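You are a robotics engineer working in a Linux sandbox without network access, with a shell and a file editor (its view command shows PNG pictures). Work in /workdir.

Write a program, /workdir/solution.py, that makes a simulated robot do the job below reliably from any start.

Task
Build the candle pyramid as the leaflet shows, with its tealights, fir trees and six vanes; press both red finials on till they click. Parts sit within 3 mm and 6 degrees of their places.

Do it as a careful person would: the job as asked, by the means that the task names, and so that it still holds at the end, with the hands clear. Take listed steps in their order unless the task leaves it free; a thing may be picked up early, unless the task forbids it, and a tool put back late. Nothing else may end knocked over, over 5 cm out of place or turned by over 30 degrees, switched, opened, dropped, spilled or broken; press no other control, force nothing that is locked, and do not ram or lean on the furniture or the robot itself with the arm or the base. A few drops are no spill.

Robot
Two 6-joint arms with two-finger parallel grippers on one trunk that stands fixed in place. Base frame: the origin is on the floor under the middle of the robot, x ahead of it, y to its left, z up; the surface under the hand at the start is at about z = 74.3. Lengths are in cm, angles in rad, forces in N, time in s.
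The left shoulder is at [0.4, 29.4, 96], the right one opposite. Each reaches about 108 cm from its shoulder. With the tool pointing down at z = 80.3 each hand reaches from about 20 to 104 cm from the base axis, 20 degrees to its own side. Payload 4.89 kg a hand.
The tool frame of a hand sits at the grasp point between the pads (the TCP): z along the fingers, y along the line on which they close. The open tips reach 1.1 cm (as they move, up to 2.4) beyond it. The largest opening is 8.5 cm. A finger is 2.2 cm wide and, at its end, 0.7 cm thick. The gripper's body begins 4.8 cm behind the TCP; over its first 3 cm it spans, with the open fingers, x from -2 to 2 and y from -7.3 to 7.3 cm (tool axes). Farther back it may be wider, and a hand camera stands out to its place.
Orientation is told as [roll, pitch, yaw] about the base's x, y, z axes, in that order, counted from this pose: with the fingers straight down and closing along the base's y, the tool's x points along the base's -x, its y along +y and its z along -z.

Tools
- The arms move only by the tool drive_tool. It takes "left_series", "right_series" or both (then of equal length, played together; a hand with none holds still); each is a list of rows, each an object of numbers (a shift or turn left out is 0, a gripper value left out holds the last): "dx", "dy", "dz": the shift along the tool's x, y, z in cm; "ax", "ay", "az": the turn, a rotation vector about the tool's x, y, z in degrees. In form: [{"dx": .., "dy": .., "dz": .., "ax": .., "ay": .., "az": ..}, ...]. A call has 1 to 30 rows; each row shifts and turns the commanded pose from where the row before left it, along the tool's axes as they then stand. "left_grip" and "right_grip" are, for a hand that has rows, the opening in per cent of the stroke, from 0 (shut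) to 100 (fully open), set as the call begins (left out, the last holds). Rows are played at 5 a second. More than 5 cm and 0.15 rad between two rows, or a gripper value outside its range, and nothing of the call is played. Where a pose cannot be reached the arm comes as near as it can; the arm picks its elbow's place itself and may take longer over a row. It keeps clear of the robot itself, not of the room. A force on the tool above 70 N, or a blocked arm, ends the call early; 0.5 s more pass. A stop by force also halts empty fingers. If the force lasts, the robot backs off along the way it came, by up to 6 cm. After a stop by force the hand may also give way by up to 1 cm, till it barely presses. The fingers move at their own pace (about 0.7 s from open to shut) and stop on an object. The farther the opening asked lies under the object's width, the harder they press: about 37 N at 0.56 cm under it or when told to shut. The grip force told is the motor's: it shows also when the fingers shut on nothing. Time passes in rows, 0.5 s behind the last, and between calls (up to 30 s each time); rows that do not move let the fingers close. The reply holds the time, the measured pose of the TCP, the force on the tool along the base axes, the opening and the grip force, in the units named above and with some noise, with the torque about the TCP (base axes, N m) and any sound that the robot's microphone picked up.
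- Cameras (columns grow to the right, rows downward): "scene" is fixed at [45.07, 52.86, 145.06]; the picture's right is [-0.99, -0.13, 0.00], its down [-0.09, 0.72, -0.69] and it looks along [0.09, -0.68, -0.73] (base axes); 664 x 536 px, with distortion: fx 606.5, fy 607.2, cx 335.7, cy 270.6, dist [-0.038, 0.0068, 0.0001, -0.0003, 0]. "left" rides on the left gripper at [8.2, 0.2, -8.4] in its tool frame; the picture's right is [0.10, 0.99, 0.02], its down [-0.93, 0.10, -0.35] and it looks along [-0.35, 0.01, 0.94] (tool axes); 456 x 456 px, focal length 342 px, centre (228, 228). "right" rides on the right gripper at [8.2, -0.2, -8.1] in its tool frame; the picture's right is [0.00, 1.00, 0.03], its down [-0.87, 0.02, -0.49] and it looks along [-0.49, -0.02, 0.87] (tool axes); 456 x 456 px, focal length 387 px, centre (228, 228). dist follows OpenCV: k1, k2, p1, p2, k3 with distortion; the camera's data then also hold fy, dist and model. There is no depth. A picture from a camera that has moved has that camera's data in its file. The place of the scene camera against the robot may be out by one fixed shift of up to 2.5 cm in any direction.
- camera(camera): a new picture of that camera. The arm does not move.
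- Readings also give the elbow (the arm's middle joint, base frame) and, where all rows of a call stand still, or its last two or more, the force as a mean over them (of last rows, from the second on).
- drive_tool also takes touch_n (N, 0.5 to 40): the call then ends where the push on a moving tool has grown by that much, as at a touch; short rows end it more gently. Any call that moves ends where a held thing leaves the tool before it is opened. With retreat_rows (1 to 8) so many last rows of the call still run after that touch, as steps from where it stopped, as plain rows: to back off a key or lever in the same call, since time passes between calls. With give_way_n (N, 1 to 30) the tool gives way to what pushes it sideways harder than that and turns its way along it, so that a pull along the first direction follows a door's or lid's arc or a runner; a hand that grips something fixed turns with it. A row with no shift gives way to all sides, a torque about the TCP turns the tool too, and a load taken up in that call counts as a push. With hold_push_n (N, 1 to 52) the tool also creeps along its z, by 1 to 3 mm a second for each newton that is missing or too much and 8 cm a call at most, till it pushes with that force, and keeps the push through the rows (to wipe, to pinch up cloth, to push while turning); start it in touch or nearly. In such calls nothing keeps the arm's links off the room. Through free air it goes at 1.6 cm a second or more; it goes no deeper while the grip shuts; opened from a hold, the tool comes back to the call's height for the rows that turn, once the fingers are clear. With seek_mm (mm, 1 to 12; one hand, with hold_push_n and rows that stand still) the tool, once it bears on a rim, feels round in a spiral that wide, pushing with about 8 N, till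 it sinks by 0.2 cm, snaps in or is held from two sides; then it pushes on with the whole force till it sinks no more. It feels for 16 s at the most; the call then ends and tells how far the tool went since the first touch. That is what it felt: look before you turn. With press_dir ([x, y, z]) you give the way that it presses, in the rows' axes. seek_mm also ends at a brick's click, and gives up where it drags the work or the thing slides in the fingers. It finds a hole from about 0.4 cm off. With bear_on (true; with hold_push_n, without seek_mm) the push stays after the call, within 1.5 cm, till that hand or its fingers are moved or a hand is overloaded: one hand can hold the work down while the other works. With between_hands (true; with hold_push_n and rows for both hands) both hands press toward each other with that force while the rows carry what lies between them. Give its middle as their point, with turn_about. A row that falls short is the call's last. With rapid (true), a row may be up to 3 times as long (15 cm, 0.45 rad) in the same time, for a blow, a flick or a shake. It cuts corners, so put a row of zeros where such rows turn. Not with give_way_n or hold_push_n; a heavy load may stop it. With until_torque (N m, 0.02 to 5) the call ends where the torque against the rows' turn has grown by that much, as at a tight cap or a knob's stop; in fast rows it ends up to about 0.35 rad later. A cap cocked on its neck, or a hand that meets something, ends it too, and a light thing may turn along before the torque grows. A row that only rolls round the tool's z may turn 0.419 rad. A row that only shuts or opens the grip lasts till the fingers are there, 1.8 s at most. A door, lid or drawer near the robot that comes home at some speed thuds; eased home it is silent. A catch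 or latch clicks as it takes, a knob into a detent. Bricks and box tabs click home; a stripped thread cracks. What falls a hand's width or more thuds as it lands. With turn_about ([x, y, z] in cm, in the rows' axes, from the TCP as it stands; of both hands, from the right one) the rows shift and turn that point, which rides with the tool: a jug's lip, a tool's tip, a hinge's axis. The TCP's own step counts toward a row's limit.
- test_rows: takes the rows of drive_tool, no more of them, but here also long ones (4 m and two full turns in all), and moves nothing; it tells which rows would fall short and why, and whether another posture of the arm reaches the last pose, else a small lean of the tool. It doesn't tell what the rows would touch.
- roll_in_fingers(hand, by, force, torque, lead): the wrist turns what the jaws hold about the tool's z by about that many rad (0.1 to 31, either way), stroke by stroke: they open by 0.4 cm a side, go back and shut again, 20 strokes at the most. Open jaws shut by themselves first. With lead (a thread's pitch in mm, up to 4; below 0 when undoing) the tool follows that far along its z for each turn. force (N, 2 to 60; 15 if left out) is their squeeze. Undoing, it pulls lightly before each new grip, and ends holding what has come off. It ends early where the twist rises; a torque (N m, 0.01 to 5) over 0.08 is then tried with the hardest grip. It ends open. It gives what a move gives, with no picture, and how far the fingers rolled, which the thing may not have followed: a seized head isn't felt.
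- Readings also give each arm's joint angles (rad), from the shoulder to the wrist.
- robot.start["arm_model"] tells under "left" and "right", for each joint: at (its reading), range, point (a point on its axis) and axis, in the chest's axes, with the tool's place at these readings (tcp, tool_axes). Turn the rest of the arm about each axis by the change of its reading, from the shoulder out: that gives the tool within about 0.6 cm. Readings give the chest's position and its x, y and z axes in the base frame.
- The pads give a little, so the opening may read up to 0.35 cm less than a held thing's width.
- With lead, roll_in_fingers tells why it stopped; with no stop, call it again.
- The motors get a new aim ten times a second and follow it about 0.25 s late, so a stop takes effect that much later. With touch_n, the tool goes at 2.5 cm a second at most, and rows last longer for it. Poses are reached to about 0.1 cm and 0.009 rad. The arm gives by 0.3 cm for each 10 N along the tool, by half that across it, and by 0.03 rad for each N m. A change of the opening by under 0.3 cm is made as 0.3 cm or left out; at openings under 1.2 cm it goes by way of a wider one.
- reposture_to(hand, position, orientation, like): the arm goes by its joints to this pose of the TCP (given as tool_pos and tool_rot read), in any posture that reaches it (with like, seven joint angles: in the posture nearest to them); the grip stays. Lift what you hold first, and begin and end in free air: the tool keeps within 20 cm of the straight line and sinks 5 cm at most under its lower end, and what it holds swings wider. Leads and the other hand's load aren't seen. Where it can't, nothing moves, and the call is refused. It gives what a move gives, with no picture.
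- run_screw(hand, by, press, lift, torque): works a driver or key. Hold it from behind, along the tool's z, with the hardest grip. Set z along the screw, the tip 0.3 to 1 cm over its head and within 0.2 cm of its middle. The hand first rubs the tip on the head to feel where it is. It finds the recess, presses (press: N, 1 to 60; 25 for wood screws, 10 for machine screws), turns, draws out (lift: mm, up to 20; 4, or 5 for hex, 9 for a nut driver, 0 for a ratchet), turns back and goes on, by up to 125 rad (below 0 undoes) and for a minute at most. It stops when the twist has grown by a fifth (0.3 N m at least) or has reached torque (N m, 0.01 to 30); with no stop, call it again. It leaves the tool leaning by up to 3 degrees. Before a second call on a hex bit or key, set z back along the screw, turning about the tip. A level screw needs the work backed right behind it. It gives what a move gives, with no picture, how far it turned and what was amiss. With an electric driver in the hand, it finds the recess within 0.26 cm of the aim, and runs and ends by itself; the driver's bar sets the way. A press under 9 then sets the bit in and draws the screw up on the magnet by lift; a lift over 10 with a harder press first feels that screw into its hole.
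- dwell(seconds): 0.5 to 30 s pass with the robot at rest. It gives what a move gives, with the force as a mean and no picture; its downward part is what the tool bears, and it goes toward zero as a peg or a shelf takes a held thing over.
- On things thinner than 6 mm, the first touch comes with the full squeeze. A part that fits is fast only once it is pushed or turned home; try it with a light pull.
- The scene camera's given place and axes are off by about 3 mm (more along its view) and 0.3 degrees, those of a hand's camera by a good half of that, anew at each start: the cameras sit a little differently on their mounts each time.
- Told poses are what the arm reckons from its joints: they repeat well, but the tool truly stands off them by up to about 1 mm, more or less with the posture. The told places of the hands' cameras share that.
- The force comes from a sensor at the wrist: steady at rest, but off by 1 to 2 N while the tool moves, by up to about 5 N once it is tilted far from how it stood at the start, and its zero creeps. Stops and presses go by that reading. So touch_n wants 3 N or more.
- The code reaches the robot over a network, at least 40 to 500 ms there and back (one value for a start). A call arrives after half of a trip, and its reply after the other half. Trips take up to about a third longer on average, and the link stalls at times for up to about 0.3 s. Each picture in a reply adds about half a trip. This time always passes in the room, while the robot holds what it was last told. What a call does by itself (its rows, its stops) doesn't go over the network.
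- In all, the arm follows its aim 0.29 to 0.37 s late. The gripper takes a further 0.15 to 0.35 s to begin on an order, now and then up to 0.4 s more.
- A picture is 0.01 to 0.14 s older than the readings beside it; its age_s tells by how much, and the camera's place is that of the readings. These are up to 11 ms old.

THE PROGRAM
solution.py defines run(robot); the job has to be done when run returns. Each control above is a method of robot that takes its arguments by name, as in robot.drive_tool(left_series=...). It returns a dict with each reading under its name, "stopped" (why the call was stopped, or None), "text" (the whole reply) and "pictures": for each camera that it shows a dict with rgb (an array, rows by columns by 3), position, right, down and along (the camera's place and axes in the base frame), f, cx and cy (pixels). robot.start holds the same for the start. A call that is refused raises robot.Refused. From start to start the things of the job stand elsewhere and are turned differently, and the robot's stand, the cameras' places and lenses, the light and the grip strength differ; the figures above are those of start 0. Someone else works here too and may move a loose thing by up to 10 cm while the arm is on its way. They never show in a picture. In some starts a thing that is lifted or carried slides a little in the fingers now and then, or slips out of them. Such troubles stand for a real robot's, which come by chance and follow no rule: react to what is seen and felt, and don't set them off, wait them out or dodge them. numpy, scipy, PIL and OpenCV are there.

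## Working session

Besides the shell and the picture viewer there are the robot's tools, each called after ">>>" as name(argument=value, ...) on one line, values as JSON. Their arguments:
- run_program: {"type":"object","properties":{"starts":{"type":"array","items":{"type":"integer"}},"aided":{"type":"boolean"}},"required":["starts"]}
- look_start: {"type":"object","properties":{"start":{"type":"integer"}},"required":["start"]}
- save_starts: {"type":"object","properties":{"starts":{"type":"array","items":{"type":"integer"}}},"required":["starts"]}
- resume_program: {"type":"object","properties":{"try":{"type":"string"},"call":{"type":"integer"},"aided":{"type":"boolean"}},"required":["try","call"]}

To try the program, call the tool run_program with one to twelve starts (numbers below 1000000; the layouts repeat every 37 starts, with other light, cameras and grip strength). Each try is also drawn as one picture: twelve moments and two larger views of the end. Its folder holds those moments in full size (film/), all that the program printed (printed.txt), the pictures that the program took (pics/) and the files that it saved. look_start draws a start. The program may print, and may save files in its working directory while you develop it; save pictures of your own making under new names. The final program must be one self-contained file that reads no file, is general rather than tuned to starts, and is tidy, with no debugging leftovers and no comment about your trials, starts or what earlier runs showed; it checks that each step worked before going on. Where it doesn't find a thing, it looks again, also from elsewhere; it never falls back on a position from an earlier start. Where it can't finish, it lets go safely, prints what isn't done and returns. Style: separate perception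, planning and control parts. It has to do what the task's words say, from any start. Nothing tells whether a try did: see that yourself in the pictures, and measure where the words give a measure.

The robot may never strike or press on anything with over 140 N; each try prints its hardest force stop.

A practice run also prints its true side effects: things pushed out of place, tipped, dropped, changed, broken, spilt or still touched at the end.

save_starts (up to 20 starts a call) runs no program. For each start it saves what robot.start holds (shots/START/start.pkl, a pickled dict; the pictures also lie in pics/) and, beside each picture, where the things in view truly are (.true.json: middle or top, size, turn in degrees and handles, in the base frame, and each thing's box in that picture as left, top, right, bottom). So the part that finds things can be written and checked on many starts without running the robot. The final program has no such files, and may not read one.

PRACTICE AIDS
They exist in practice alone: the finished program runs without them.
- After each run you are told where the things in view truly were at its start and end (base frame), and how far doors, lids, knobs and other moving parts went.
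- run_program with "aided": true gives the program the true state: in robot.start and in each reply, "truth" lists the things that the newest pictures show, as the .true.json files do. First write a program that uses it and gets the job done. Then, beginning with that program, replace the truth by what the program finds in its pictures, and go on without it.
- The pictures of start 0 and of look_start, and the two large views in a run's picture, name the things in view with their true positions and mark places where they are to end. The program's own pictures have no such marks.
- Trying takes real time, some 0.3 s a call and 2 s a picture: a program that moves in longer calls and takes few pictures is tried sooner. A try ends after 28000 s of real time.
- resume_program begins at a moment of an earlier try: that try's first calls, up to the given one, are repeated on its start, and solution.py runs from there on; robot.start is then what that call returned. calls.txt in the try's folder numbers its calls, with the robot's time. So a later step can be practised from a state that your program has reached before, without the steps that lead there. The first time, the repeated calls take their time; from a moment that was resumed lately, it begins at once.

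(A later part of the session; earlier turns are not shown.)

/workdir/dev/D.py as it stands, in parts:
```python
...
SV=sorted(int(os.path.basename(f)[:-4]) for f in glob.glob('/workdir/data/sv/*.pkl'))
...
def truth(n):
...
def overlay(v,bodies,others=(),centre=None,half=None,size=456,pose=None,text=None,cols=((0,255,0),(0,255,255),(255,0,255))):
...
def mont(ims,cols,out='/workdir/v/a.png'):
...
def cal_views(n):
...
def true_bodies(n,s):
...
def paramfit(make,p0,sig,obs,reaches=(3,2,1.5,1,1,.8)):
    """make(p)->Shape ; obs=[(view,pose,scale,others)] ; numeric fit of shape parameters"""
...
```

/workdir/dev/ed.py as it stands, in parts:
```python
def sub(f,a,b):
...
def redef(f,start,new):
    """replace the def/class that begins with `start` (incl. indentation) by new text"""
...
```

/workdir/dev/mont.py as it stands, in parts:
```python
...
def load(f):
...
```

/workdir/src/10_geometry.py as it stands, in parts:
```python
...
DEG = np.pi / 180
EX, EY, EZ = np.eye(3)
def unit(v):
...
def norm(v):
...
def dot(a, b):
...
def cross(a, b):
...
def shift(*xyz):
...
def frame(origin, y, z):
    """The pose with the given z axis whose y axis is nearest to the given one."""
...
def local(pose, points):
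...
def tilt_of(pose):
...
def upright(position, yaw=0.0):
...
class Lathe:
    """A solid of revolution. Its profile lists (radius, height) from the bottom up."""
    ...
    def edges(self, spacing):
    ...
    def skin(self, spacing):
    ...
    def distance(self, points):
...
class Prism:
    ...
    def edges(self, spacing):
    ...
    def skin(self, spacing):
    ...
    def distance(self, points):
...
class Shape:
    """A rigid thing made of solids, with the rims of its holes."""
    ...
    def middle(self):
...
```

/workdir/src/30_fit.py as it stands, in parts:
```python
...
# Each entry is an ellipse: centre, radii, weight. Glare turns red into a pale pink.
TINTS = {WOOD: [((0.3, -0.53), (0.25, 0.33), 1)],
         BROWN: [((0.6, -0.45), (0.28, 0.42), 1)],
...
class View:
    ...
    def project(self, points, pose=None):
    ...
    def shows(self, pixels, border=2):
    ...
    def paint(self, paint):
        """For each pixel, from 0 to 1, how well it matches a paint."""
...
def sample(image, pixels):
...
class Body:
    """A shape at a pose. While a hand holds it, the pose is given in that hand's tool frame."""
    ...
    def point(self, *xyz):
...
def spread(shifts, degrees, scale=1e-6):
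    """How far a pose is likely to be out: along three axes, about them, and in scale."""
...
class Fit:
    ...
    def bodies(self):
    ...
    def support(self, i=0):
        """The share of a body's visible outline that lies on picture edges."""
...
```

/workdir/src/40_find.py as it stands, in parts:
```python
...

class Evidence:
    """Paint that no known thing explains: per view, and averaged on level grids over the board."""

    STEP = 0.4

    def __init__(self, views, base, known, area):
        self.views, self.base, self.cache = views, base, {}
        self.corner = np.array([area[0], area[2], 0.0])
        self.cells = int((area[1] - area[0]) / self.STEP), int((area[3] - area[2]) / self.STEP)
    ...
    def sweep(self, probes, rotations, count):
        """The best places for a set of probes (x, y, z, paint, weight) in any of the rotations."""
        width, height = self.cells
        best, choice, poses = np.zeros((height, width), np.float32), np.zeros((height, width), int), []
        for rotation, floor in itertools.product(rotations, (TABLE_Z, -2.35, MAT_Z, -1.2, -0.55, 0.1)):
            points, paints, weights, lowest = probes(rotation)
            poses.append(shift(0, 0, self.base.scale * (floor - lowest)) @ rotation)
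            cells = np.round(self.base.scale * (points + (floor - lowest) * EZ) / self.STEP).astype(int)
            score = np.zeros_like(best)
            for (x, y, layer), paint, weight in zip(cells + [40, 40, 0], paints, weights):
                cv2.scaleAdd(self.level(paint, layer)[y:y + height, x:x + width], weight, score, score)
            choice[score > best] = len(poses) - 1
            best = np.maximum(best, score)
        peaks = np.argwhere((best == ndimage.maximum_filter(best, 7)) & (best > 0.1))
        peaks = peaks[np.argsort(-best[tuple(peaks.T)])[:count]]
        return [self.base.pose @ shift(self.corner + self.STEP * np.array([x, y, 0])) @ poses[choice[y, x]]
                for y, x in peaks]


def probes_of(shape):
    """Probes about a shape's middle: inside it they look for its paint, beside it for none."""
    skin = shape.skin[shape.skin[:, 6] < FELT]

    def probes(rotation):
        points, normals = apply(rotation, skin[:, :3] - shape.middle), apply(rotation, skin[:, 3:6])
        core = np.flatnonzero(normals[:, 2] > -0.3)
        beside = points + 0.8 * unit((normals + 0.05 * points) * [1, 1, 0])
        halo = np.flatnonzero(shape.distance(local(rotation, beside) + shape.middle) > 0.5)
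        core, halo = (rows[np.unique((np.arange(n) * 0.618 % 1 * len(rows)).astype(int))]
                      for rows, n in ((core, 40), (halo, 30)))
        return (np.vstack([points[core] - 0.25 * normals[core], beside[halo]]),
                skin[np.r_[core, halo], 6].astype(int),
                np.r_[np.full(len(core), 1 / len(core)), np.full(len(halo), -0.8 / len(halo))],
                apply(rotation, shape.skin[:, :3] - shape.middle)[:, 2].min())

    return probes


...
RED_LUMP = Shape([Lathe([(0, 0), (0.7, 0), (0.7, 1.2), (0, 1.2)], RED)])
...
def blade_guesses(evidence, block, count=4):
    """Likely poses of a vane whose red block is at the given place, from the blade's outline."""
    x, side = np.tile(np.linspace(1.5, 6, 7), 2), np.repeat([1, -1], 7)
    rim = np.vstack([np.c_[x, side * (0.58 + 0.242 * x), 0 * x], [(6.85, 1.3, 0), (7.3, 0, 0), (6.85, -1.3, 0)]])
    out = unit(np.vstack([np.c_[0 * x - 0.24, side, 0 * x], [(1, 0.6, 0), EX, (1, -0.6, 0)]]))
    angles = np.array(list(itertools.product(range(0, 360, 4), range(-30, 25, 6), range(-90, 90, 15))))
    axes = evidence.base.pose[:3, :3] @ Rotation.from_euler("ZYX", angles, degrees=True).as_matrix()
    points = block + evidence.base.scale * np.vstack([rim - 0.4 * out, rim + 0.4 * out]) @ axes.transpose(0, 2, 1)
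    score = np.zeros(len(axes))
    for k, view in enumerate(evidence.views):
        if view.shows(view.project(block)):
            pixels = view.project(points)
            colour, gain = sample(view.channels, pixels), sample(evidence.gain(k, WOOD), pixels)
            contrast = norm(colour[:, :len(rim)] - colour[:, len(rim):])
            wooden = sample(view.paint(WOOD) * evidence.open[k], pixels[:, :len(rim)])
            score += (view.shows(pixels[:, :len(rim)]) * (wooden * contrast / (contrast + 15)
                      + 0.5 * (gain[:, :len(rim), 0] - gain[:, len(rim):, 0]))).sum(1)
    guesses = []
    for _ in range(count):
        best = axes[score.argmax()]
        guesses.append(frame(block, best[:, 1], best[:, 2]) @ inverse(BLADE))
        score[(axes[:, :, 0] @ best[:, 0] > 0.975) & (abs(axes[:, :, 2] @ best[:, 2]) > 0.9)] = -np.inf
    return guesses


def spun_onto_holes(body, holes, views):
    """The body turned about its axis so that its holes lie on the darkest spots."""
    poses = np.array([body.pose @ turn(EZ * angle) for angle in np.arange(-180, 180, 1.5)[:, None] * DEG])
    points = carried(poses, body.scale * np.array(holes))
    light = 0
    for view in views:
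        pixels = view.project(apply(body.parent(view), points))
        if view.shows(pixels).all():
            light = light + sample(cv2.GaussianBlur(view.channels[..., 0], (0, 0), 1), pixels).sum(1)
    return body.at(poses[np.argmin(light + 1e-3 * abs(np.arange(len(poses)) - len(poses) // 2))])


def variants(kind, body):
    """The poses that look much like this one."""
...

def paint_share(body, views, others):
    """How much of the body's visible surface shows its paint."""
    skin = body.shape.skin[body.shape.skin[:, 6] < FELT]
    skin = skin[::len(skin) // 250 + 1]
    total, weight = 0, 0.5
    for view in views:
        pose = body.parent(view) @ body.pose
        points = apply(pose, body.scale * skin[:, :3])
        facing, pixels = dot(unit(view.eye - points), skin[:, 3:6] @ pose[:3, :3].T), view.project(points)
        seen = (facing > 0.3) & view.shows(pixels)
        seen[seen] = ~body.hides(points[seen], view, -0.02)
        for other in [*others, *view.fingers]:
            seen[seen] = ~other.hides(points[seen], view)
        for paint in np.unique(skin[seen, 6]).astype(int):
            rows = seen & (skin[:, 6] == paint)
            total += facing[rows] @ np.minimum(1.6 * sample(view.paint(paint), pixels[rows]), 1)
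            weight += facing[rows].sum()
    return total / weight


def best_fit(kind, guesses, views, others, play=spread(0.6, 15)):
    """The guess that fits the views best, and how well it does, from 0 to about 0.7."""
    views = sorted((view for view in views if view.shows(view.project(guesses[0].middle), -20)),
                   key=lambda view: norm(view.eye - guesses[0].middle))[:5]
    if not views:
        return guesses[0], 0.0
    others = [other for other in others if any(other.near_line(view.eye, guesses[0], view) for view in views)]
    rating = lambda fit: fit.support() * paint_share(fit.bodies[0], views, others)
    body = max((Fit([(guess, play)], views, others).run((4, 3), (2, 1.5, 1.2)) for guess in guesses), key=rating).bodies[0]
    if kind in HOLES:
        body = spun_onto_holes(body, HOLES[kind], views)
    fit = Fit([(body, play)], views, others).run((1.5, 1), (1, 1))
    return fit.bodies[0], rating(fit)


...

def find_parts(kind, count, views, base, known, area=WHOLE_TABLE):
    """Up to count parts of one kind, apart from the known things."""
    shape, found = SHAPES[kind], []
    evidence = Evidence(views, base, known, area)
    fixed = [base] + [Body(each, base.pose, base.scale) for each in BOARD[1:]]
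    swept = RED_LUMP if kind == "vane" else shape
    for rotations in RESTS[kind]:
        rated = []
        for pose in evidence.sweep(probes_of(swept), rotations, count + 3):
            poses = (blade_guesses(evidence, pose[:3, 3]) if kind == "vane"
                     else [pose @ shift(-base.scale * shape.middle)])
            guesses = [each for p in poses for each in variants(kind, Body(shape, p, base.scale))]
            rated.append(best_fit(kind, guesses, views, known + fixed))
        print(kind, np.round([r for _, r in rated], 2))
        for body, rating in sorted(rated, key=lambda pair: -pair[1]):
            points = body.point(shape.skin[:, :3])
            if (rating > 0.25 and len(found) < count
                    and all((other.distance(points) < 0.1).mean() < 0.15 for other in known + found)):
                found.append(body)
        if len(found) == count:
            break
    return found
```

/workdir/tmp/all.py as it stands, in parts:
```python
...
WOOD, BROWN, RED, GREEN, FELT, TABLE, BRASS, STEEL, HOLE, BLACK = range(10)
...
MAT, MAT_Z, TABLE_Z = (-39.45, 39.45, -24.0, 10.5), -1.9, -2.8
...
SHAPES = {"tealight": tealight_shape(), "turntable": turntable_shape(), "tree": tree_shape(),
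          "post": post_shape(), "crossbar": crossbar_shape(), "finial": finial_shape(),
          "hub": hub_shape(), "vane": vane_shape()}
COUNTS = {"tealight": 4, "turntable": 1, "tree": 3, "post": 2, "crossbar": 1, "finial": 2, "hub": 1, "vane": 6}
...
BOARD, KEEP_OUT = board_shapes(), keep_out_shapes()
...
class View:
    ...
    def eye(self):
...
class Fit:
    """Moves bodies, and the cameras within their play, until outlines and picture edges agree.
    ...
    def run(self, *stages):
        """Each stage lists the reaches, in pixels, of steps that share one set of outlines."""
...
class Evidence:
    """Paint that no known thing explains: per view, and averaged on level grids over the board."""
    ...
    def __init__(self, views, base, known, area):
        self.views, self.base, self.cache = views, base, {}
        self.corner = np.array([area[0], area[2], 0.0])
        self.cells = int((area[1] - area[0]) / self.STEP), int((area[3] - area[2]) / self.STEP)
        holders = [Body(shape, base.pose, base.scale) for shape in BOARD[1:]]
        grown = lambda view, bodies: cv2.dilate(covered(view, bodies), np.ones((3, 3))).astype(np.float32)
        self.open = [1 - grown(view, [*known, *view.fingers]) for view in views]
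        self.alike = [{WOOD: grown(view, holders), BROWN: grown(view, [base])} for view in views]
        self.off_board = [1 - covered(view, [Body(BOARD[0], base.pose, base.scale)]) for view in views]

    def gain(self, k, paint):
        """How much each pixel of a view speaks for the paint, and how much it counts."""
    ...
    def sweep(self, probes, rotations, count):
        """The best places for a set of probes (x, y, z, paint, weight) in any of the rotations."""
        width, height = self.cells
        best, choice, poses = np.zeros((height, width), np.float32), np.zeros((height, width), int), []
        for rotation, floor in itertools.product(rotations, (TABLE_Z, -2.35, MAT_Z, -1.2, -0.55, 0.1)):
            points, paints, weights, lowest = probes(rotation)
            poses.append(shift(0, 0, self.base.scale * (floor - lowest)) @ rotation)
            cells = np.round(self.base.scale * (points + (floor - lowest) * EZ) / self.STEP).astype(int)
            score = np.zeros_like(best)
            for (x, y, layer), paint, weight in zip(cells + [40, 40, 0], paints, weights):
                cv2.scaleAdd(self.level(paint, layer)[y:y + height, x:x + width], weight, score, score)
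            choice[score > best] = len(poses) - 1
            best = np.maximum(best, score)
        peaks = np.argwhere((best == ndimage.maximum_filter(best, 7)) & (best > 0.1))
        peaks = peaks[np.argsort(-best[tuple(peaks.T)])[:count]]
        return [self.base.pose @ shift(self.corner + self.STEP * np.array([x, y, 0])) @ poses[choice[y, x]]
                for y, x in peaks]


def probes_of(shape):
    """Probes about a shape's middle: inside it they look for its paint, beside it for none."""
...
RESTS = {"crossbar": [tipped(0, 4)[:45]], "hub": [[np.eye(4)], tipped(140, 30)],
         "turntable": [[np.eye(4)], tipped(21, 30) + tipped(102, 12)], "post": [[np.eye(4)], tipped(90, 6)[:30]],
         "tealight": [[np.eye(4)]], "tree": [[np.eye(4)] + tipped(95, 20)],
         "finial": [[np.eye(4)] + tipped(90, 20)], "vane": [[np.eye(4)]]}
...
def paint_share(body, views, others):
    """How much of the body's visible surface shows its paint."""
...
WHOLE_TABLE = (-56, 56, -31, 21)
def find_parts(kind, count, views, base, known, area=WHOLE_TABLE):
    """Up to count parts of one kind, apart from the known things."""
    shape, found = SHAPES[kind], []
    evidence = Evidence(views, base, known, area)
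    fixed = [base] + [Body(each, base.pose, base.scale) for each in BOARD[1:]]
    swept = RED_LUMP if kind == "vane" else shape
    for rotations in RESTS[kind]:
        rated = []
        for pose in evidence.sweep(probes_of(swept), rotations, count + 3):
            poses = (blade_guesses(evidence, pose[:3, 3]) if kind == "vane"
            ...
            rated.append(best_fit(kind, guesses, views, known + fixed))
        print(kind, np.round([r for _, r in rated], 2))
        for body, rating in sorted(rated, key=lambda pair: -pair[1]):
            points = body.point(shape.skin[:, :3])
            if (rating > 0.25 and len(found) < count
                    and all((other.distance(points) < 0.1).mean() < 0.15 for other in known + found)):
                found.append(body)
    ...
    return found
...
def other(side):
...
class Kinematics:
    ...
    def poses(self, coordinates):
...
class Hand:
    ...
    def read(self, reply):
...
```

```bash
cd /workdir/dev && cat > t_ov.py <<'E'
from D import *
ims=[]
for n in (0,1):
    V,b=cal_views(n); B=[x for k,x in true_bodies(n,b.scale) if k=='post']
    f=Fit([(x,spread(.3,3)) for x in B],V).run((2,1.5,1),(1,1)); print(f.support(0),f.support(1),f.values[:2], [paint_share(x,V,f.bodies[1-i:2-i]) for i,x in enumerate(f.bodies)])
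    for v in V[:2]: ims.append(overlay(v,f.bodies,centre=(B[0].middle+B[1].middle)/2,half=9,size=400))
    ev=Evidence(V,b,[Body(SHAPES[k],p,b.scale) for k,p in pickle.load(open(f'/workdir/tmp/found{n}.pkl','rb'))[:3]],WHOLE_TABLE)
    print([p[:3,3].round(1) for p in ev.sweep(probes_of(SHAPES['post']),[np.eye(4)],4)],[x.middle.round(1) for x in B])
V,b=cal_views(1); B=[Body(SHAPES[k],p,b.scale) for k,p in pickle.load(open(f'/workdir/tmp/found1.pkl','rb'))]
for v in V[6:8]: ims.append(overlay(v,B,centre=np.array([48,-44,75.]),half=10,size=400))
for v in (V[2],V[4]): ims.append(overlay(v,B,centre=np.array([55,0,75.]),half=6,size=400))
mont(ims,4)
E
OMP_NUM_THREADS=1 python t_ov.py
```

```text
0.3250922639131188 0.28040340272321845 [[ 0.018 -0.04   0.102  0.003 -0.012  0.     0.   ]
 [-0.003 -0.065  0.145  0.007 -0.009 -0.     0.   ]] [np.float64(0.9929206180028467), np.float64(0.9919285541778017)]
[array([68.4, 17.2, 85.2]), array([67.5, 11.3, 85.2]), array([ 42.6, -36.1,  82.2]), array([ 34.5, -31.5,  83.1])] [array([66.7, 11.3, 83.2]), array([67.6, 17.1, 83.2])]
0.45086654567023887 0.4378626224887854 [[ 0.025  0.005  0.008  0.002 -0.006  0.     0.   ]
 [ 0.023 -0.066  0.021  0.003 -0.004 -0.     0.   ]] [np.float64(0.9935717799787533), np.float64(0.9926208950528775)]
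[array([74.5, 29.4, 84. ]), array([72.6, 23.5, 84. ]), array([ 86. , -38.6,  83.4]), array([ 55. , -40.9,  82.7])] [array([72.9, 23.3, 82.1]), array([73.2, 29. , 82.1])]
```

View /workdir/v/a.png

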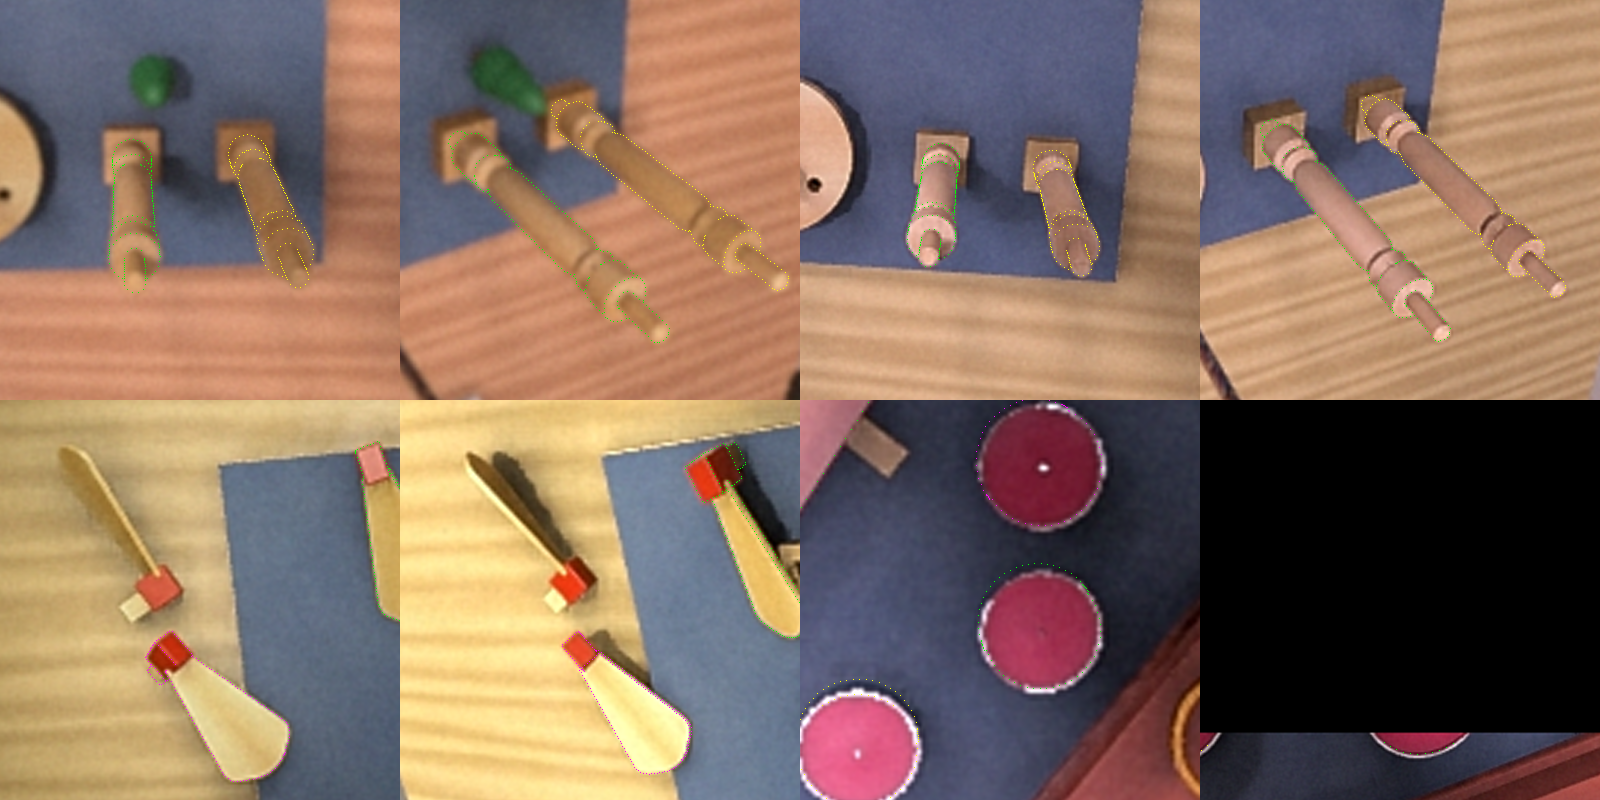

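```bash
cd /workdir/dev && python - <<'E'
from ed import *
sub('40','''        holders = [Body(shape''','''        x, y = (self.corner[:2] + self.STEP * np.indices(self.cells).T).T.swapaxes(1, 2) / base.scale
        self.ground = np.select([(abs(x) < 11.8) & (abs(y) < 7.9), (abs(x) < MAT[1]) & (y > MAT[2]) & (y < MAT[3])],
                                [0, MAT_Z], TABLE_Z).astype(np.float32)
        holders = [Body(shape''')
sub('40','score = np.zeros_like(best)','score = -0.06 * abs(self.ground - floor)')
sub('30','WOOD: [((0.3, -0.53), (0.25, 0.33), 1)]','WOOD: [((0.3, -0.53), (0.25, 0.33), 1), ((0.35, -0.8), (0.25, 0.35), 1)]')
sub('40','''        print(kind, np.round([r for _, r in rated], 2))
''','''        NOTE(kind, np.sort([r for _, r in rated])[::-1].round(2))
''')
sub('40','rating > 0.25','rating > 0.2')
E
cat >> D.py <<'E'
NOTES=[]
def NOTE(*a): NOTES.append(a)
KINDS={'red tealight':'tealight','turntable with spindle':'turntable','green fir tree':'tree','turned post':'post','brown crossbar':'crossbar','slotted vane hub':'hub','wooden vane':'vane','red finial':'finial'}
E
cat > t_find.py <<'E'
from D import *
for n in map(int,sys.argv[1:]):
    V,b=cal_views(n); known=[]; res=[]; NOTES.clear()
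    for kind in RESTS:
        f=find_parts(kind,COUNTS[kind],V,b,known); known+=f; res+=[(kind,x.pose) for x in f]
    print(n,len(known),' '.join(f'{k[:4]} {r[COUNTS[k]-1]:.2f}/{r[COUNTS[k]] if len(r)>COUNTS[k] else 0:.2f}' for k,r in NOTES)); pickle.dump(res,open(f'/workdir/tmp/found{n}.pkl','wb'))
    for t in truth(n):
        k=KINDS.get(t['name']); c=[x for (kk,_),x in zip(res,known) if kk==k]
        if not c: continue
        x=min(c,key=lambda x:norm(x.middle-t['centre'])); e=x.middle-t['centre']; dt=tilt_of(x.pose)/DEG-t.get('tilt',0)
        if norm(e)>.3 or abs(dt)>4: print('     ',k,e.round(2),round(dt),t.get('tilt',0))
E
export OMP_NUM_THREADS=1; python t_find.py 0 1 2 3 4 5 8 > ../tmp/a.txt & python t_find.py 12 14 17 24 25 30 > ../tmp/b.txt; wait; cat ../tmp/a.txt ../tmp/b.txt
```

```text
0 20 cros 0.57/0.10 hub 0.60/0.08 turn 0.53/0.05 post 0.27/0.08 teal 0.33/0.12 tree 0.33/0.03 fini 0.45/0.25 vane 0.33/0.05
      vane [ 0.04 -0.18 -0.3 ] 3 101
1 20 cros 0.70/0.33 hub 0.70/0.14 turn 0.68/0.13 post 0.14/0.12 post 0.19/0.17 teal 0.41/0.11 tree 0.43/0.03 fini 0.53/0.27 vane 0.40/0.07
      post [-0.28 -5.7   0.01] 0 0
      vane [ 0.04 -0.25 -0.19] 3 90
2 18 cros 0.65/0.31 hub 0.63/0.13 turn 0.60/0.08 post 0.13/0.08 post 0.06/0.06 teal 0.39/0.10 tree 0.11/0.03 fini 0.51/0.26 vane 0.56/0.08
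      tree [ -9.15 -18.88   0.85] 1 0
      post [-0.04 -0.15 -0.32] 1 0
      post [-0.24 -5.85 -0.32] 1 0
3 20 cros 0.71/0.09 hub 0.68/0.11 turn 0.57/0.12 post 0.29/0.15 teal 0.37/0.09 tree 0.39/0.03 fini 0.48/0.23 vane 0.44/0.12
4 20 cros 0.59/0.34 hub 0.61/0.17 turn 0.69/0.09 post 0.45/0.08 teal 0.44/0.10 tree 0.46/0.02 fini 0.57/0.32 vane 0.48/0.11
      tealight [ 0.02  0.06 -0.03] 5 0
      tealight [0.03 0.11 0.12] 13 0
      tealight [ 0.03 -0.05 -0.05] 6 0
5 20 cros 0.63/0.37 hub 0.50/0.11 turn 0.57/0.05 post 0.30/0.12 teal 0.36/0.08 tree 0.32/0.03 fini 0.41/0.20 vane 0.39/0.22
      tealight [ 0.03 -0.06 -0.07] 9 0
8 20 cros 0.64/0.13 hub 0.59/0.07 turn 0.65/0.08 post 0.40/0.14 teal 0.30/0.10 tree 0.43/0.04 fini 0.43/0.32 vane 0.38/0.10
      tealight [ 0.07 -0.1  -0.3 ] -5 23
12 20 cros 0.75/0.19 hub 0.69/0.18 turn 0.70/0.05 post 0.11/0.07 post 0.17/0.10 teal 0.46/0.11 tree 0.42/0.04 fini 0.48/0.23 vane 0.31/0.07
      tealight [ 0.05  0.06 -0.04] 4 0
      tealight [ 0.08 -0.   -0.02] 4 0
      post [ 0.03 -5.74  0.02] 0 0
14 20 cros 0.67/0.36 hub 0.59/0.15 turn 0.62/0.04 post 0.45/0.09 teal 0.33/0.13 tree 0.40/0.03 fini 0.54/0.17 vane 0.45/0.09
      tealight [-0.06 -0.04  0.04] 6 0
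      tealight [ 0.06 -0.06  0.17] 5 0
17 20 cros 0.66/0.36 hub 0.65/0.17 turn 0.61/0.07 post 0.39/0.11 teal 0.42/0.09 tree 0.37/0.06 fini 0.27/0.25 vane 0.27/0.10
      tealight [ 0.01 -0.02 -0.07] 6 0
      tealight [-0.01  0.11 -0.16] 9 0
      vane [-0.16 -1.28 -1.66] -25 72
24 20 cros 0.69/0.14 hub 0.61/0.12 turn 0.68/0.07 post 0.40/0.11 teal 0.42/0.11 tree 0.42/0.04 fini 0.45/0.28 vane 0.52/0.27
      tealight [-0.02  0.15 -0.14] 5 0
25 19 cros 0.68/0.42 hub 0.66/0.16 turn 0.64/0.12 post 0.14/0.07 post 0.15/0.11 teal 0.40/0.11 tree 0.42/0.07 fini 0.51/0.20 vane 0.51/0.23
      post [ 1.05 -5.86  0.06] 0 0
30 20 cros 0.70/0.31 hub 0.63/0.18 turn 0.65/0.07 post 0.51/0.10 teal 0.33/0.11 tree 0.45/0.05 fini 0.56/0.30 vane 0.46/0.14
      tealight [-0.08 -0.05 -0.15] -7 25
```

```bash
cd /workdir/dev && cat > t_ov.py <<'E'
from D import *
ims=[]
for n in (1,2,12,25):
    V,b=cal_views(n); B=[x for k,x in true_bodies(n,b.scale) if k=='post']
    ev=Evidence(V,b,[Body(SHAPES[k],p,b.scale) for k,p in pickle.load(open(f'/workdir/tmp/found{n}.pkl','rb'))[:3]],WHOLE_TABLE)
    print([p[:3,3].round(1) for p in ev.sweep(probes_of(SHAPES['post']),[np.eye(4)],5)],[x.middle.round(1) for x in B])
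    for k in (0,1):
        g=ev.gain(k,WOOD); ims+=[cv2.resize(V[k].rgb[...,::-1],(300,300)),cv2.resize((np.dstack([g[...,1]*.5,g[...,0],g[...,0]])*255).astype(np.uint8),(300,300))]
mont(ims[:8],4)
E
OMP_NUM_THREADS=1 python t_ov.py
```

```text
[array([75.3, 29.7, 82. ]), array([ 85.7, -43. ,  81.2]), array([73., 23., 82.]), array([ 86. , -38.6,  81.6]), array([ 54.6, -40.4,  82. ])] [array([72.9, 23.3, 82.1]), array([73.2, 29. , 82.1])]
[array([ 45.1, -42.7,  82.4]), array([ 77.6, -43.2,  81.5]), array([64.3, 17.2, 82.4]), array([ 34.5, -23.7,  81.5]), array([ 37.7, -40.3,  82.4])] [array([64.8, 17.5, 82.4]), array([65. , 23.2, 82.4])]
[array([54. , 27.9, 82.3]), array([ 38.9, -34.3,  82.3]), array([56. , 33.9, 82.3]), array([ 40. , -24.2,  82.3]), array([ 36.5, -33.1,  82.3])] [array([54. , 27.7, 82.4]), array([54. , 33.4, 82.4])]
[array([ 86.2, -25.6,  82. ]), array([69.9, 59.2, 82.1]), array([ 53.1, -29.1,  83. ]), array([59.7, 32. , 83. ]), array([ 88.5, -37.8,  82. ])] [array([59.1, 31.9, 83.1]), array([58. , 37.8, 83.1])]
```

View /workdir/v/a.png

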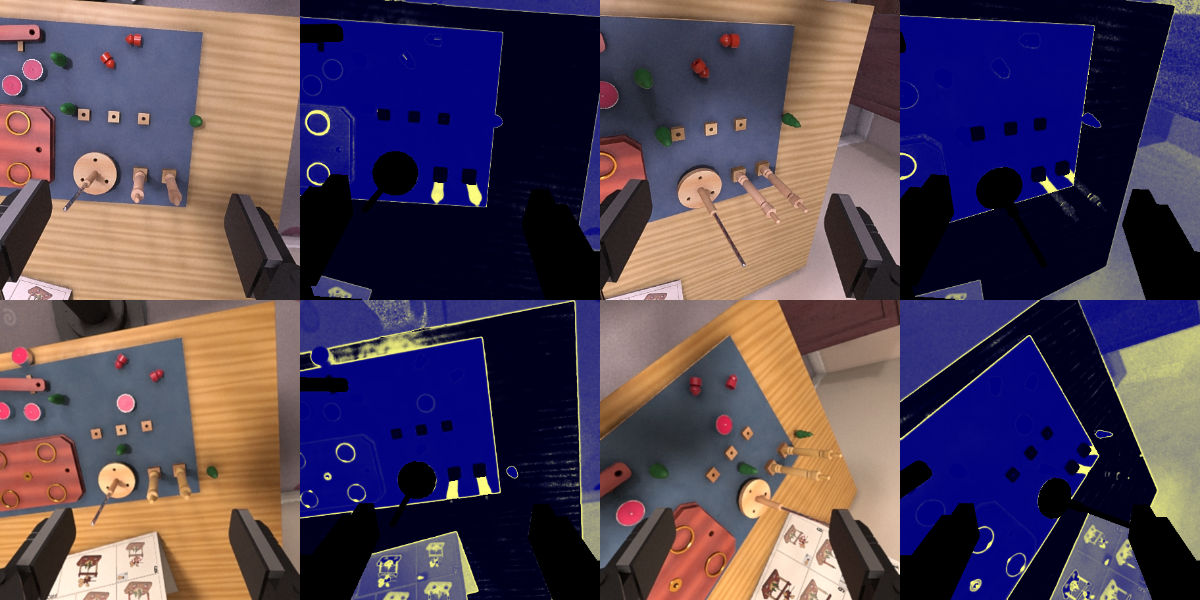

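```bash
cd /workdir/dev && python - <<'E'
from ed import *
sub('40','''

def probes_of''','''
    def rims(self, inner, outer):
        """For each guess (guesses x points x 3), how clearly wood ends between inner and outer points."""
        total, count = np.zeros((2, len(inner)))
        for k, view in enumerate(self.views):
            rows = view.shows(view.project(inner[:, 0]))
            if rows.any():
                pixels = view.project(np.array([inner[rows], outer[rows]]))
                colour, gain = sample(view.channels, pixels), sample(self.gain(k, WOOD), pixels)[..., 0]
                contrast, weight = norm(colour[0] - colour[1]), view.shows(pixels[0]) * sample(self.open[k], pixels[0])
                edge = sample(view.paint(WOOD), pixels[0]) * contrast / (contrast + 15)
                total[rows] += dot(weight, edge + 0.3 * (gain[0] - gain[1]))
                count[rows] += weight.sum(1)
        return total / (count + 0.5 * inner.shape[1])


def probes_of''')
s=open('../src/40_find.py').read(); a=s.index("    points = block + evidence"); b=s.index("    guesses = []\n    for _ in")
s=s[:a]+'''    score = evidence.rims(*(block + evidence.base.scale * (rim + k * out) @ axes.transpose(0, 2, 1)
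                            for k in (-0.4, 0.4)))
'''+s[b:]; open('../src/40_find.py','w').write(s)
sub('40','''def spun_onto_holes''','''def standing_posts(evidence, count):
    """Likely poses of upright posts, from their two flanks."""
    base, heights = evidence.base, np.linspace(2, 13, 7)[:, None] * EZ
    feet = base.point(evidence.ground.reshape(-1, 3))
    aside = unit(cross(np.array([view.eye for view in evidence.views])[:, None] - feet, EZ))[:, :, None]
    flanks = [evidence.rims(*(feet[:, None] + heights + side * r * aside for r in (0.5, 1.25))) for side in (1, -1)]
    return [upright(feet[k]) for k in peaks(np.minimum(*flanks).reshape(evidence.ground.shape[:2]), count)]


def spun_onto_holes''')
redef('40','    def rims','''
    def rims(self, anchors, rims):
        """For each guess, how clearly wood ends between the inner and the outer points of its rim.

        rims(eye, rows) gives those points (2 x guesses x points x 3) for the guesses in view.
        """
        total, count = np.zeros((2, len(anchors)))
        for k, view in enumerate(self.views):
            rows = view.shows(view.project(anchors))
            if rows.any():
                pixels = view.project(rims(view.eye, rows))
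                colour, gain = sample(view.channels, pixels), sample(self.gain(k, WOOD), pixels)[..., 0]
                contrast, weight = norm(colour[0] - colour[1]), view.shows(pixels[0]) * sample(self.open[k], pixels[0])
                edge = sample(view.paint(WOOD), pixels[0]) * contrast / (contrast + 15)
                total[rows] += (weight * (edge + 0.3 * (gain[0] - gain[1]))).mean(1)
                count[rows] += weight.mean(1)
        return total / (count + 0.5)
''')
sub('40','''    score = evidence.rims(*(block + evidence.base.scale * (rim + k * out) @ axes.transpose(0, 2, 1)
                            for k in (-0.4, 0.4)))
''','''    points = block + evidence.base.scale * np.array([[rim - 0.4 * out], [rim + 0.4 * out]]) @ axes.transpose(0, 2, 1)
    score = evidence.rims(np.tile(block, (len(axes), 1)), lambda eye, rows: points)
''')
redef('40','def standing_posts','''
def standing_posts(evidence, count):
    """Likely poses of upright posts, from their two flanks."""
    feet = evidence.base.point(evidence.ground.reshape(-1, 3))
    heights = np.linspace(2, 13, 7)[:, None] * EZ

    def flank(radii):
        return evidence.rims(feet, lambda eye, rows: np.array(
            [(feet[rows] + r * unit(cross(eye - feet[rows], EZ)))[:, None] + heights for r in radii]))

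    score = np.minimum(flank((0.5, 1.25)), flank((-0.5, -1.25)))
    return [upright(feet[k]) for k in peaks(score.reshape(evidence.ground.shape[:2]), count)]
''')
sub('40','''        x, y = (self.corner[:2] + self.STEP * np.indices(self.cells).T).T.swapaxes(1, 2) / base.scale
        self.ground = np.select([(abs(x) < 11.8) & (abs(y) < 7.9), (abs(x) < MAT[1]) & (y > MAT[2]) & (y < MAT[3])],
                                [0, MAT_Z], TABLE_Z).astype(np.float32)
''','''        x, y = np.meshgrid(*((self.corner[k] + self.STEP * np.arange(self.cells[k])) / base.scale for k in (0, 1)))
        self.ground = np.dstack([x, y, ground_height(x, y)])
''')
sub('40','score = -0.06 * abs(self.ground - floor)','score = np.float32(-0.06 * abs(self.ground[..., 2] - floor))')
sub('40','''        peaks = np.argwhere((best == ndimage.maximum_filter(best, 7)) & (best > 0.1))
        peaks = peaks[np.argsort(-best[tuple(peaks.T)])[:count]]
        return [self.base.pose @ shift(self.corner + self.STEP * np.array([x, y, 0])) @ poses[choice[y, x]]
                for y, x in peaks]
''','''        places = self.base.scale * self.ground.reshape(-1, 3) * [1, 1, 0]
        return [self.base.pose @ shift(places[k]) @ poses[choice.flat[k]] for k in peaks(best, count)]
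''')
sub('40','''class Evidence:''','''def ground_height(x, y):
    """The height of base plate, board or table at a place in the base plate's frame."""
    return np.select([(abs(x) < 11.8) & (abs(y) < 7.9), (abs(x) < MAT[1]) & (y > MAT[2]) & (y < MAT[3])],
                     [0, MAT_Z], TABLE_Z)


def peaks(score, count):
    """The flat indices of the highest local maxima."""
    found = np.flatnonzero((score == ndimage.maximum_filter(score, 7)) & (score > 0.08))
    return found[np.argsort(-score.flat[found])[:count]]


class Evidence:''')
redef('40','def find_parts','''
def seeds(kind, evidence, rotations, count):
    """For each likely place of a part, the poses that it may have there."""
    shape = SHAPES[kind]
    if kind == "vane":
        return [blade_guesses(evidence, pose[:3, 3]) for pose in evidence.sweep(probes_of(RED_LUMP), rotations, count)]
    if kind == "post" and len(rotations) == 1:
        return [[pose] for pose in standing_posts(evidence, count)]
    return [[pose @ shift(-evidence.base.scale * shape.middle)]
            for pose in evidence.sweep(probes_of(shape), rotations, count)]


def find_parts(kind, count, views, base, known, area=WHOLE_TABLE):
    """Up to count parts of one kind, apart from the known things."""
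    shape, found = SHAPES[kind], []
    evidence = Evidence(views, base, known, area)
    fixed = [base] + [Body(each, base.pose, base.scale) for each in BOARD[1:]]
    for rotations in RESTS[kind]:
        rated = [best_fit(kind, [each for pose in poses for each in variants(kind, Body(shape, pose, base.scale))],
                          views, known + fixed) for poses in seeds(kind, evidence, rotations, count + 3)]
        NOTE(kind, np.sort([r for _, r in rated])[::-1].round(2))
        for body, rating in sorted(rated, key=lambda pair: -pair[1]):
            points = body.point(shape.skin[:, :3])
            if (rating > 0.2 and len(found) < count
                    and all((other.distance(points) < 0.1).mean() < 0.15 for other in known + found)):
                found.append(body)
        if len(found) == count:
            break
    return found
''')
sub('40',"others, play=spread(0.6, 15)):","others):")
sub('40',"    rating = lambda fit","    plumb = kind not in (\"vane\", \"tealight\") and tilt_of(guesses[0].pose) < 0.1\n    play = spread((0.6, 0.6, 0.3), (1, 1, 10)) if plumb else spread(0.6, 15)\n    rating = lambda fit")
E
export OMP_NUM_THREADS=1; python t_find.py 0 1 2 3 4 5 8 > ../tmp/a.txt & python t_find.py 12 14 17 24 25 30 > ../tmp/b.txt; wait; cat ../tmp/a.txt ../tmp/b.txt | grep -v tealight; cat > t_ov.py <<'E'
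from D import *
ims=[]
def show(n,cam,c,half,m=2):
    V,b=cal_views(n); B=[Body(SHAPES[k],p,b.scale) for k,p in pickle.load(open(f'/workdir/tmp/found{n}.pkl','rb'))]
    if isinstance(c,int): c=B[c].middle
    for v in sorted([v for v in V if v.shows(v.project(np.array(c)))],key=lambda v:norm(v.eye-c))[:m]: ims.append(overlay(v,B,centre=np.array(c),half=half,size=260,text=str(n)))
show(2,'left',[66.7, 30.4, 76.8],4); show(17,'right',[61.6, -26.3, 75.2],6); show(17,0,13,3); show(4,0,5,3,3); show(8,0,8,3,3)
mont(ims,6)
E
python t_ov.py
```

```text
0 20 cros 0.57/0.09 hub 0.60/0.08 turn 0.53/0.05 post 0.26/0.09 teal 0.33/0.12 tree 0.33/0.03 fini 0.45/0.22 vane 0.33/0.05
      vane [ 0.04 -0.18 -0.3 ] 3 101
1 20 cros 0.70/0.33 hub 0.70/0.14 turn 0.68/0.12 post 0.44/0.11 teal 0.41/0.11 tree 0.43/0.06 fini 0.53/0.26 vane 0.40/0.08
      vane [ 0.04 -0.25 -0.19] 3 90
2 20 cros 0.65/0.18 hub 0.63/0.14 turn 0.60/0.08 post 0.29/0.16 teal 0.39/0.10 tree 0.33/0.03 fini 0.51/0.26 vane 0.56/0.08
3 20 cros 0.71/0.09 hub 0.68/0.12 turn 0.57/0.12 post 0.31/0.12 teal 0.37/0.09 tree 0.38/0.03 fini 0.48/0.23 vane 0.44/0.14
4 20 cros 0.59/0.26 hub 0.61/0.17 turn 0.69/0.10 post 0.45/0.14 teal 0.44/0.10 tree 0.46/0.02 fini 0.57/0.30 vane 0.48/0.09
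5 20 cros 0.63/0.23 hub 0.50/0.11 turn 0.57/0.05 post 0.30/0.12 teal 0.36/0.08 tree 0.33/0.03 fini 0.41/0.17 vane 0.41/0.22
8 20 cros 0.64/0.13 hub 0.59/0.08 turn 0.65/0.08 post 0.41/0.17 teal 0.30/0.10 tree 0.42/0.04 fini 0.43/0.26 vane 0.38/0.11
12 20 cros 0.75/0.18 hub 0.69/0.15 turn 0.70/0.05 post 0.36/0.08 teal 0.46/0.11 tree 0.42/0.04 fini 0.48/0.23 vane 0.32/0.30
14 20 cros 0.67/0.36 hub 0.59/0.13 turn 0.62/0.04 post 0.45/0.10 teal 0.33/0.13 tree 0.40/0.03 fini 0.54/0.21 vane 0.45/0.09
17 20 cros 0.66/0.36 hub 0.65/0.17 turn 0.61/0.07 post 0.36/0.11 teal 0.42/0.09 tree 0.37/0.06 fini 0.27/0.20 vane 0.27/0.10
      vane [-0.16 -1.28 -1.66] -25 72
24 20 cros 0.69/0.14 hub 0.61/0.12 turn 0.68/0.07 post 0.40/0.15 teal 0.42/0.11 tree 0.41/0.04 fini 0.45/0.28 vane 0.52/0.27
25 20 cros 0.68/0.38 hub 0.66/0.16 turn 0.64/0.12 post 0.35/0.08 teal 0.40/0.11 tree 0.42/0.07 fini 0.51/0.18 vane 0.51/0.23
30 20 cros 0.70/0.18 hub 0.63/0.17 turn 0.65/0.07 post 0.52/0.09 teal 0.33/0.11 tree 0.45/0.05 fini 0.56/0.29 vane 0.46/0.14
```

View /workdir/v/a.png

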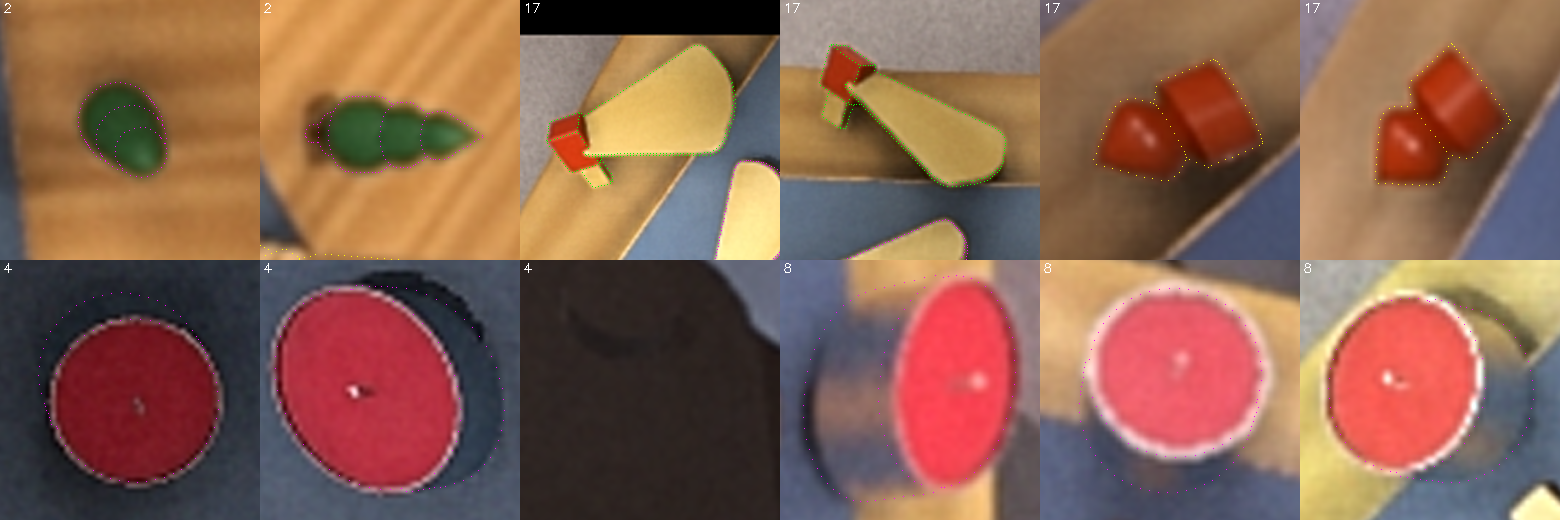

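```bash
cd /workdir/dev && cat > t_shape.py <<'E'
from D import *
O={k:[] for k in SHAPES}
for n in SV:
    V,b=cal_views(n); F=[(k,Body(SHAPES[k],p,b.scale)) for k,p in pickle.load(open(f'/workdir/tmp/found{n}.pkl','rb'))]; al=[x for _,x in F]
    for k,x in F:
        q=local(b.pose,x.point(x.shape.edges[:,:3]))/b.scale; m=local(b.pose,x.middle)/b.scale
        O[k].append(((q[:,2]-ground_height(q[:,0],q[:,1])).min(),tilt_of(x.pose)/DEG,x,V,b,[y for y in al if y is not x],m))
for k in O: print(k,'gap',np.percentile([o[0] for o in O[k]],[10,25,50,75,90]).round(2),'tilt',np.percentile([o[1] for o in O[k]],[10,50,90]).round(1))
obs=[]
for g,t,x,V,b,oth,m in O['tealight'][::3]:
    if m[1]>-21: c=x.point(0,0,1.5); c[2]=b.point(0,0,MAT_Z)[2]; obs+=[(v,upright(c),b.scale,oth) for v in V]
print(paramfit(lambda p:Shape([Lathe([(p[0],p[1]-.02),(p[0],p[1]),(0,p[1])],RED)]),[1.8,1.55],[.2,.2],obs))
obs=[(v,x.pose,b.scale,oth) for g,t,x,V,b,oth,m in O['finial'] for v in V[:3]]
print(paramfit(lambda p:Shape([Lathe([(0,p[0]),(p[1],p[0]),(p[1],p[2]),(p[3],p[4]),(p[5],p[6]),(p[5],p[7]),(p[8],p[9]),(0,p[10])],RED)],spacing=.15),[0,.94,1.18,.6,1.45,.86,1.77,2.05,.58,2.41,3.05],[.1]*11,obs,(2,1.5,1,1)))
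E
OMP_NUM_THREADS=1 python t_shape.py
```

```text
tealight gap [-0.27 -0.2  -0.13 -0.03  0.04] tilt [ 1.1  3.6 15.7]
turntable gap [0.02 0.04 0.11 0.13 0.14] tilt [0.1 0.1 0.2]
tree gap [-0.04 -0.01  0.02  0.08  0.1 ] tilt [0.4 0.8 1.6]
post gap [0.01 0.08 0.11 0.14 0.16] tilt [0.1 0.2 1.3]
crossbar gap [0.65 0.67 0.69 0.69 0.71] tilt [1.3 1.8 2.7]
finial gap [-0.08 -0.04 -0.03  0.01  0.04] tilt [88.1 91.1 96. ]
hub gap [-0.04 -0.03 -0.02 -0.01 -0.  ] tilt [0.1 0.3 0.5]
vane gap [-0.13 -0.08 -0.02  0.21  0.24] tilt [ 3.3 33.1 72.7]
(array([1.789, 1.472]), np.float64(0.5045828601446758))
(array([0.036, 0.92 , 1.118, 0.546, 1.408, 0.801, 1.763, 2.055, 0.559, 2.412, 2.993]), np.float64(0.6581717336888684))
```

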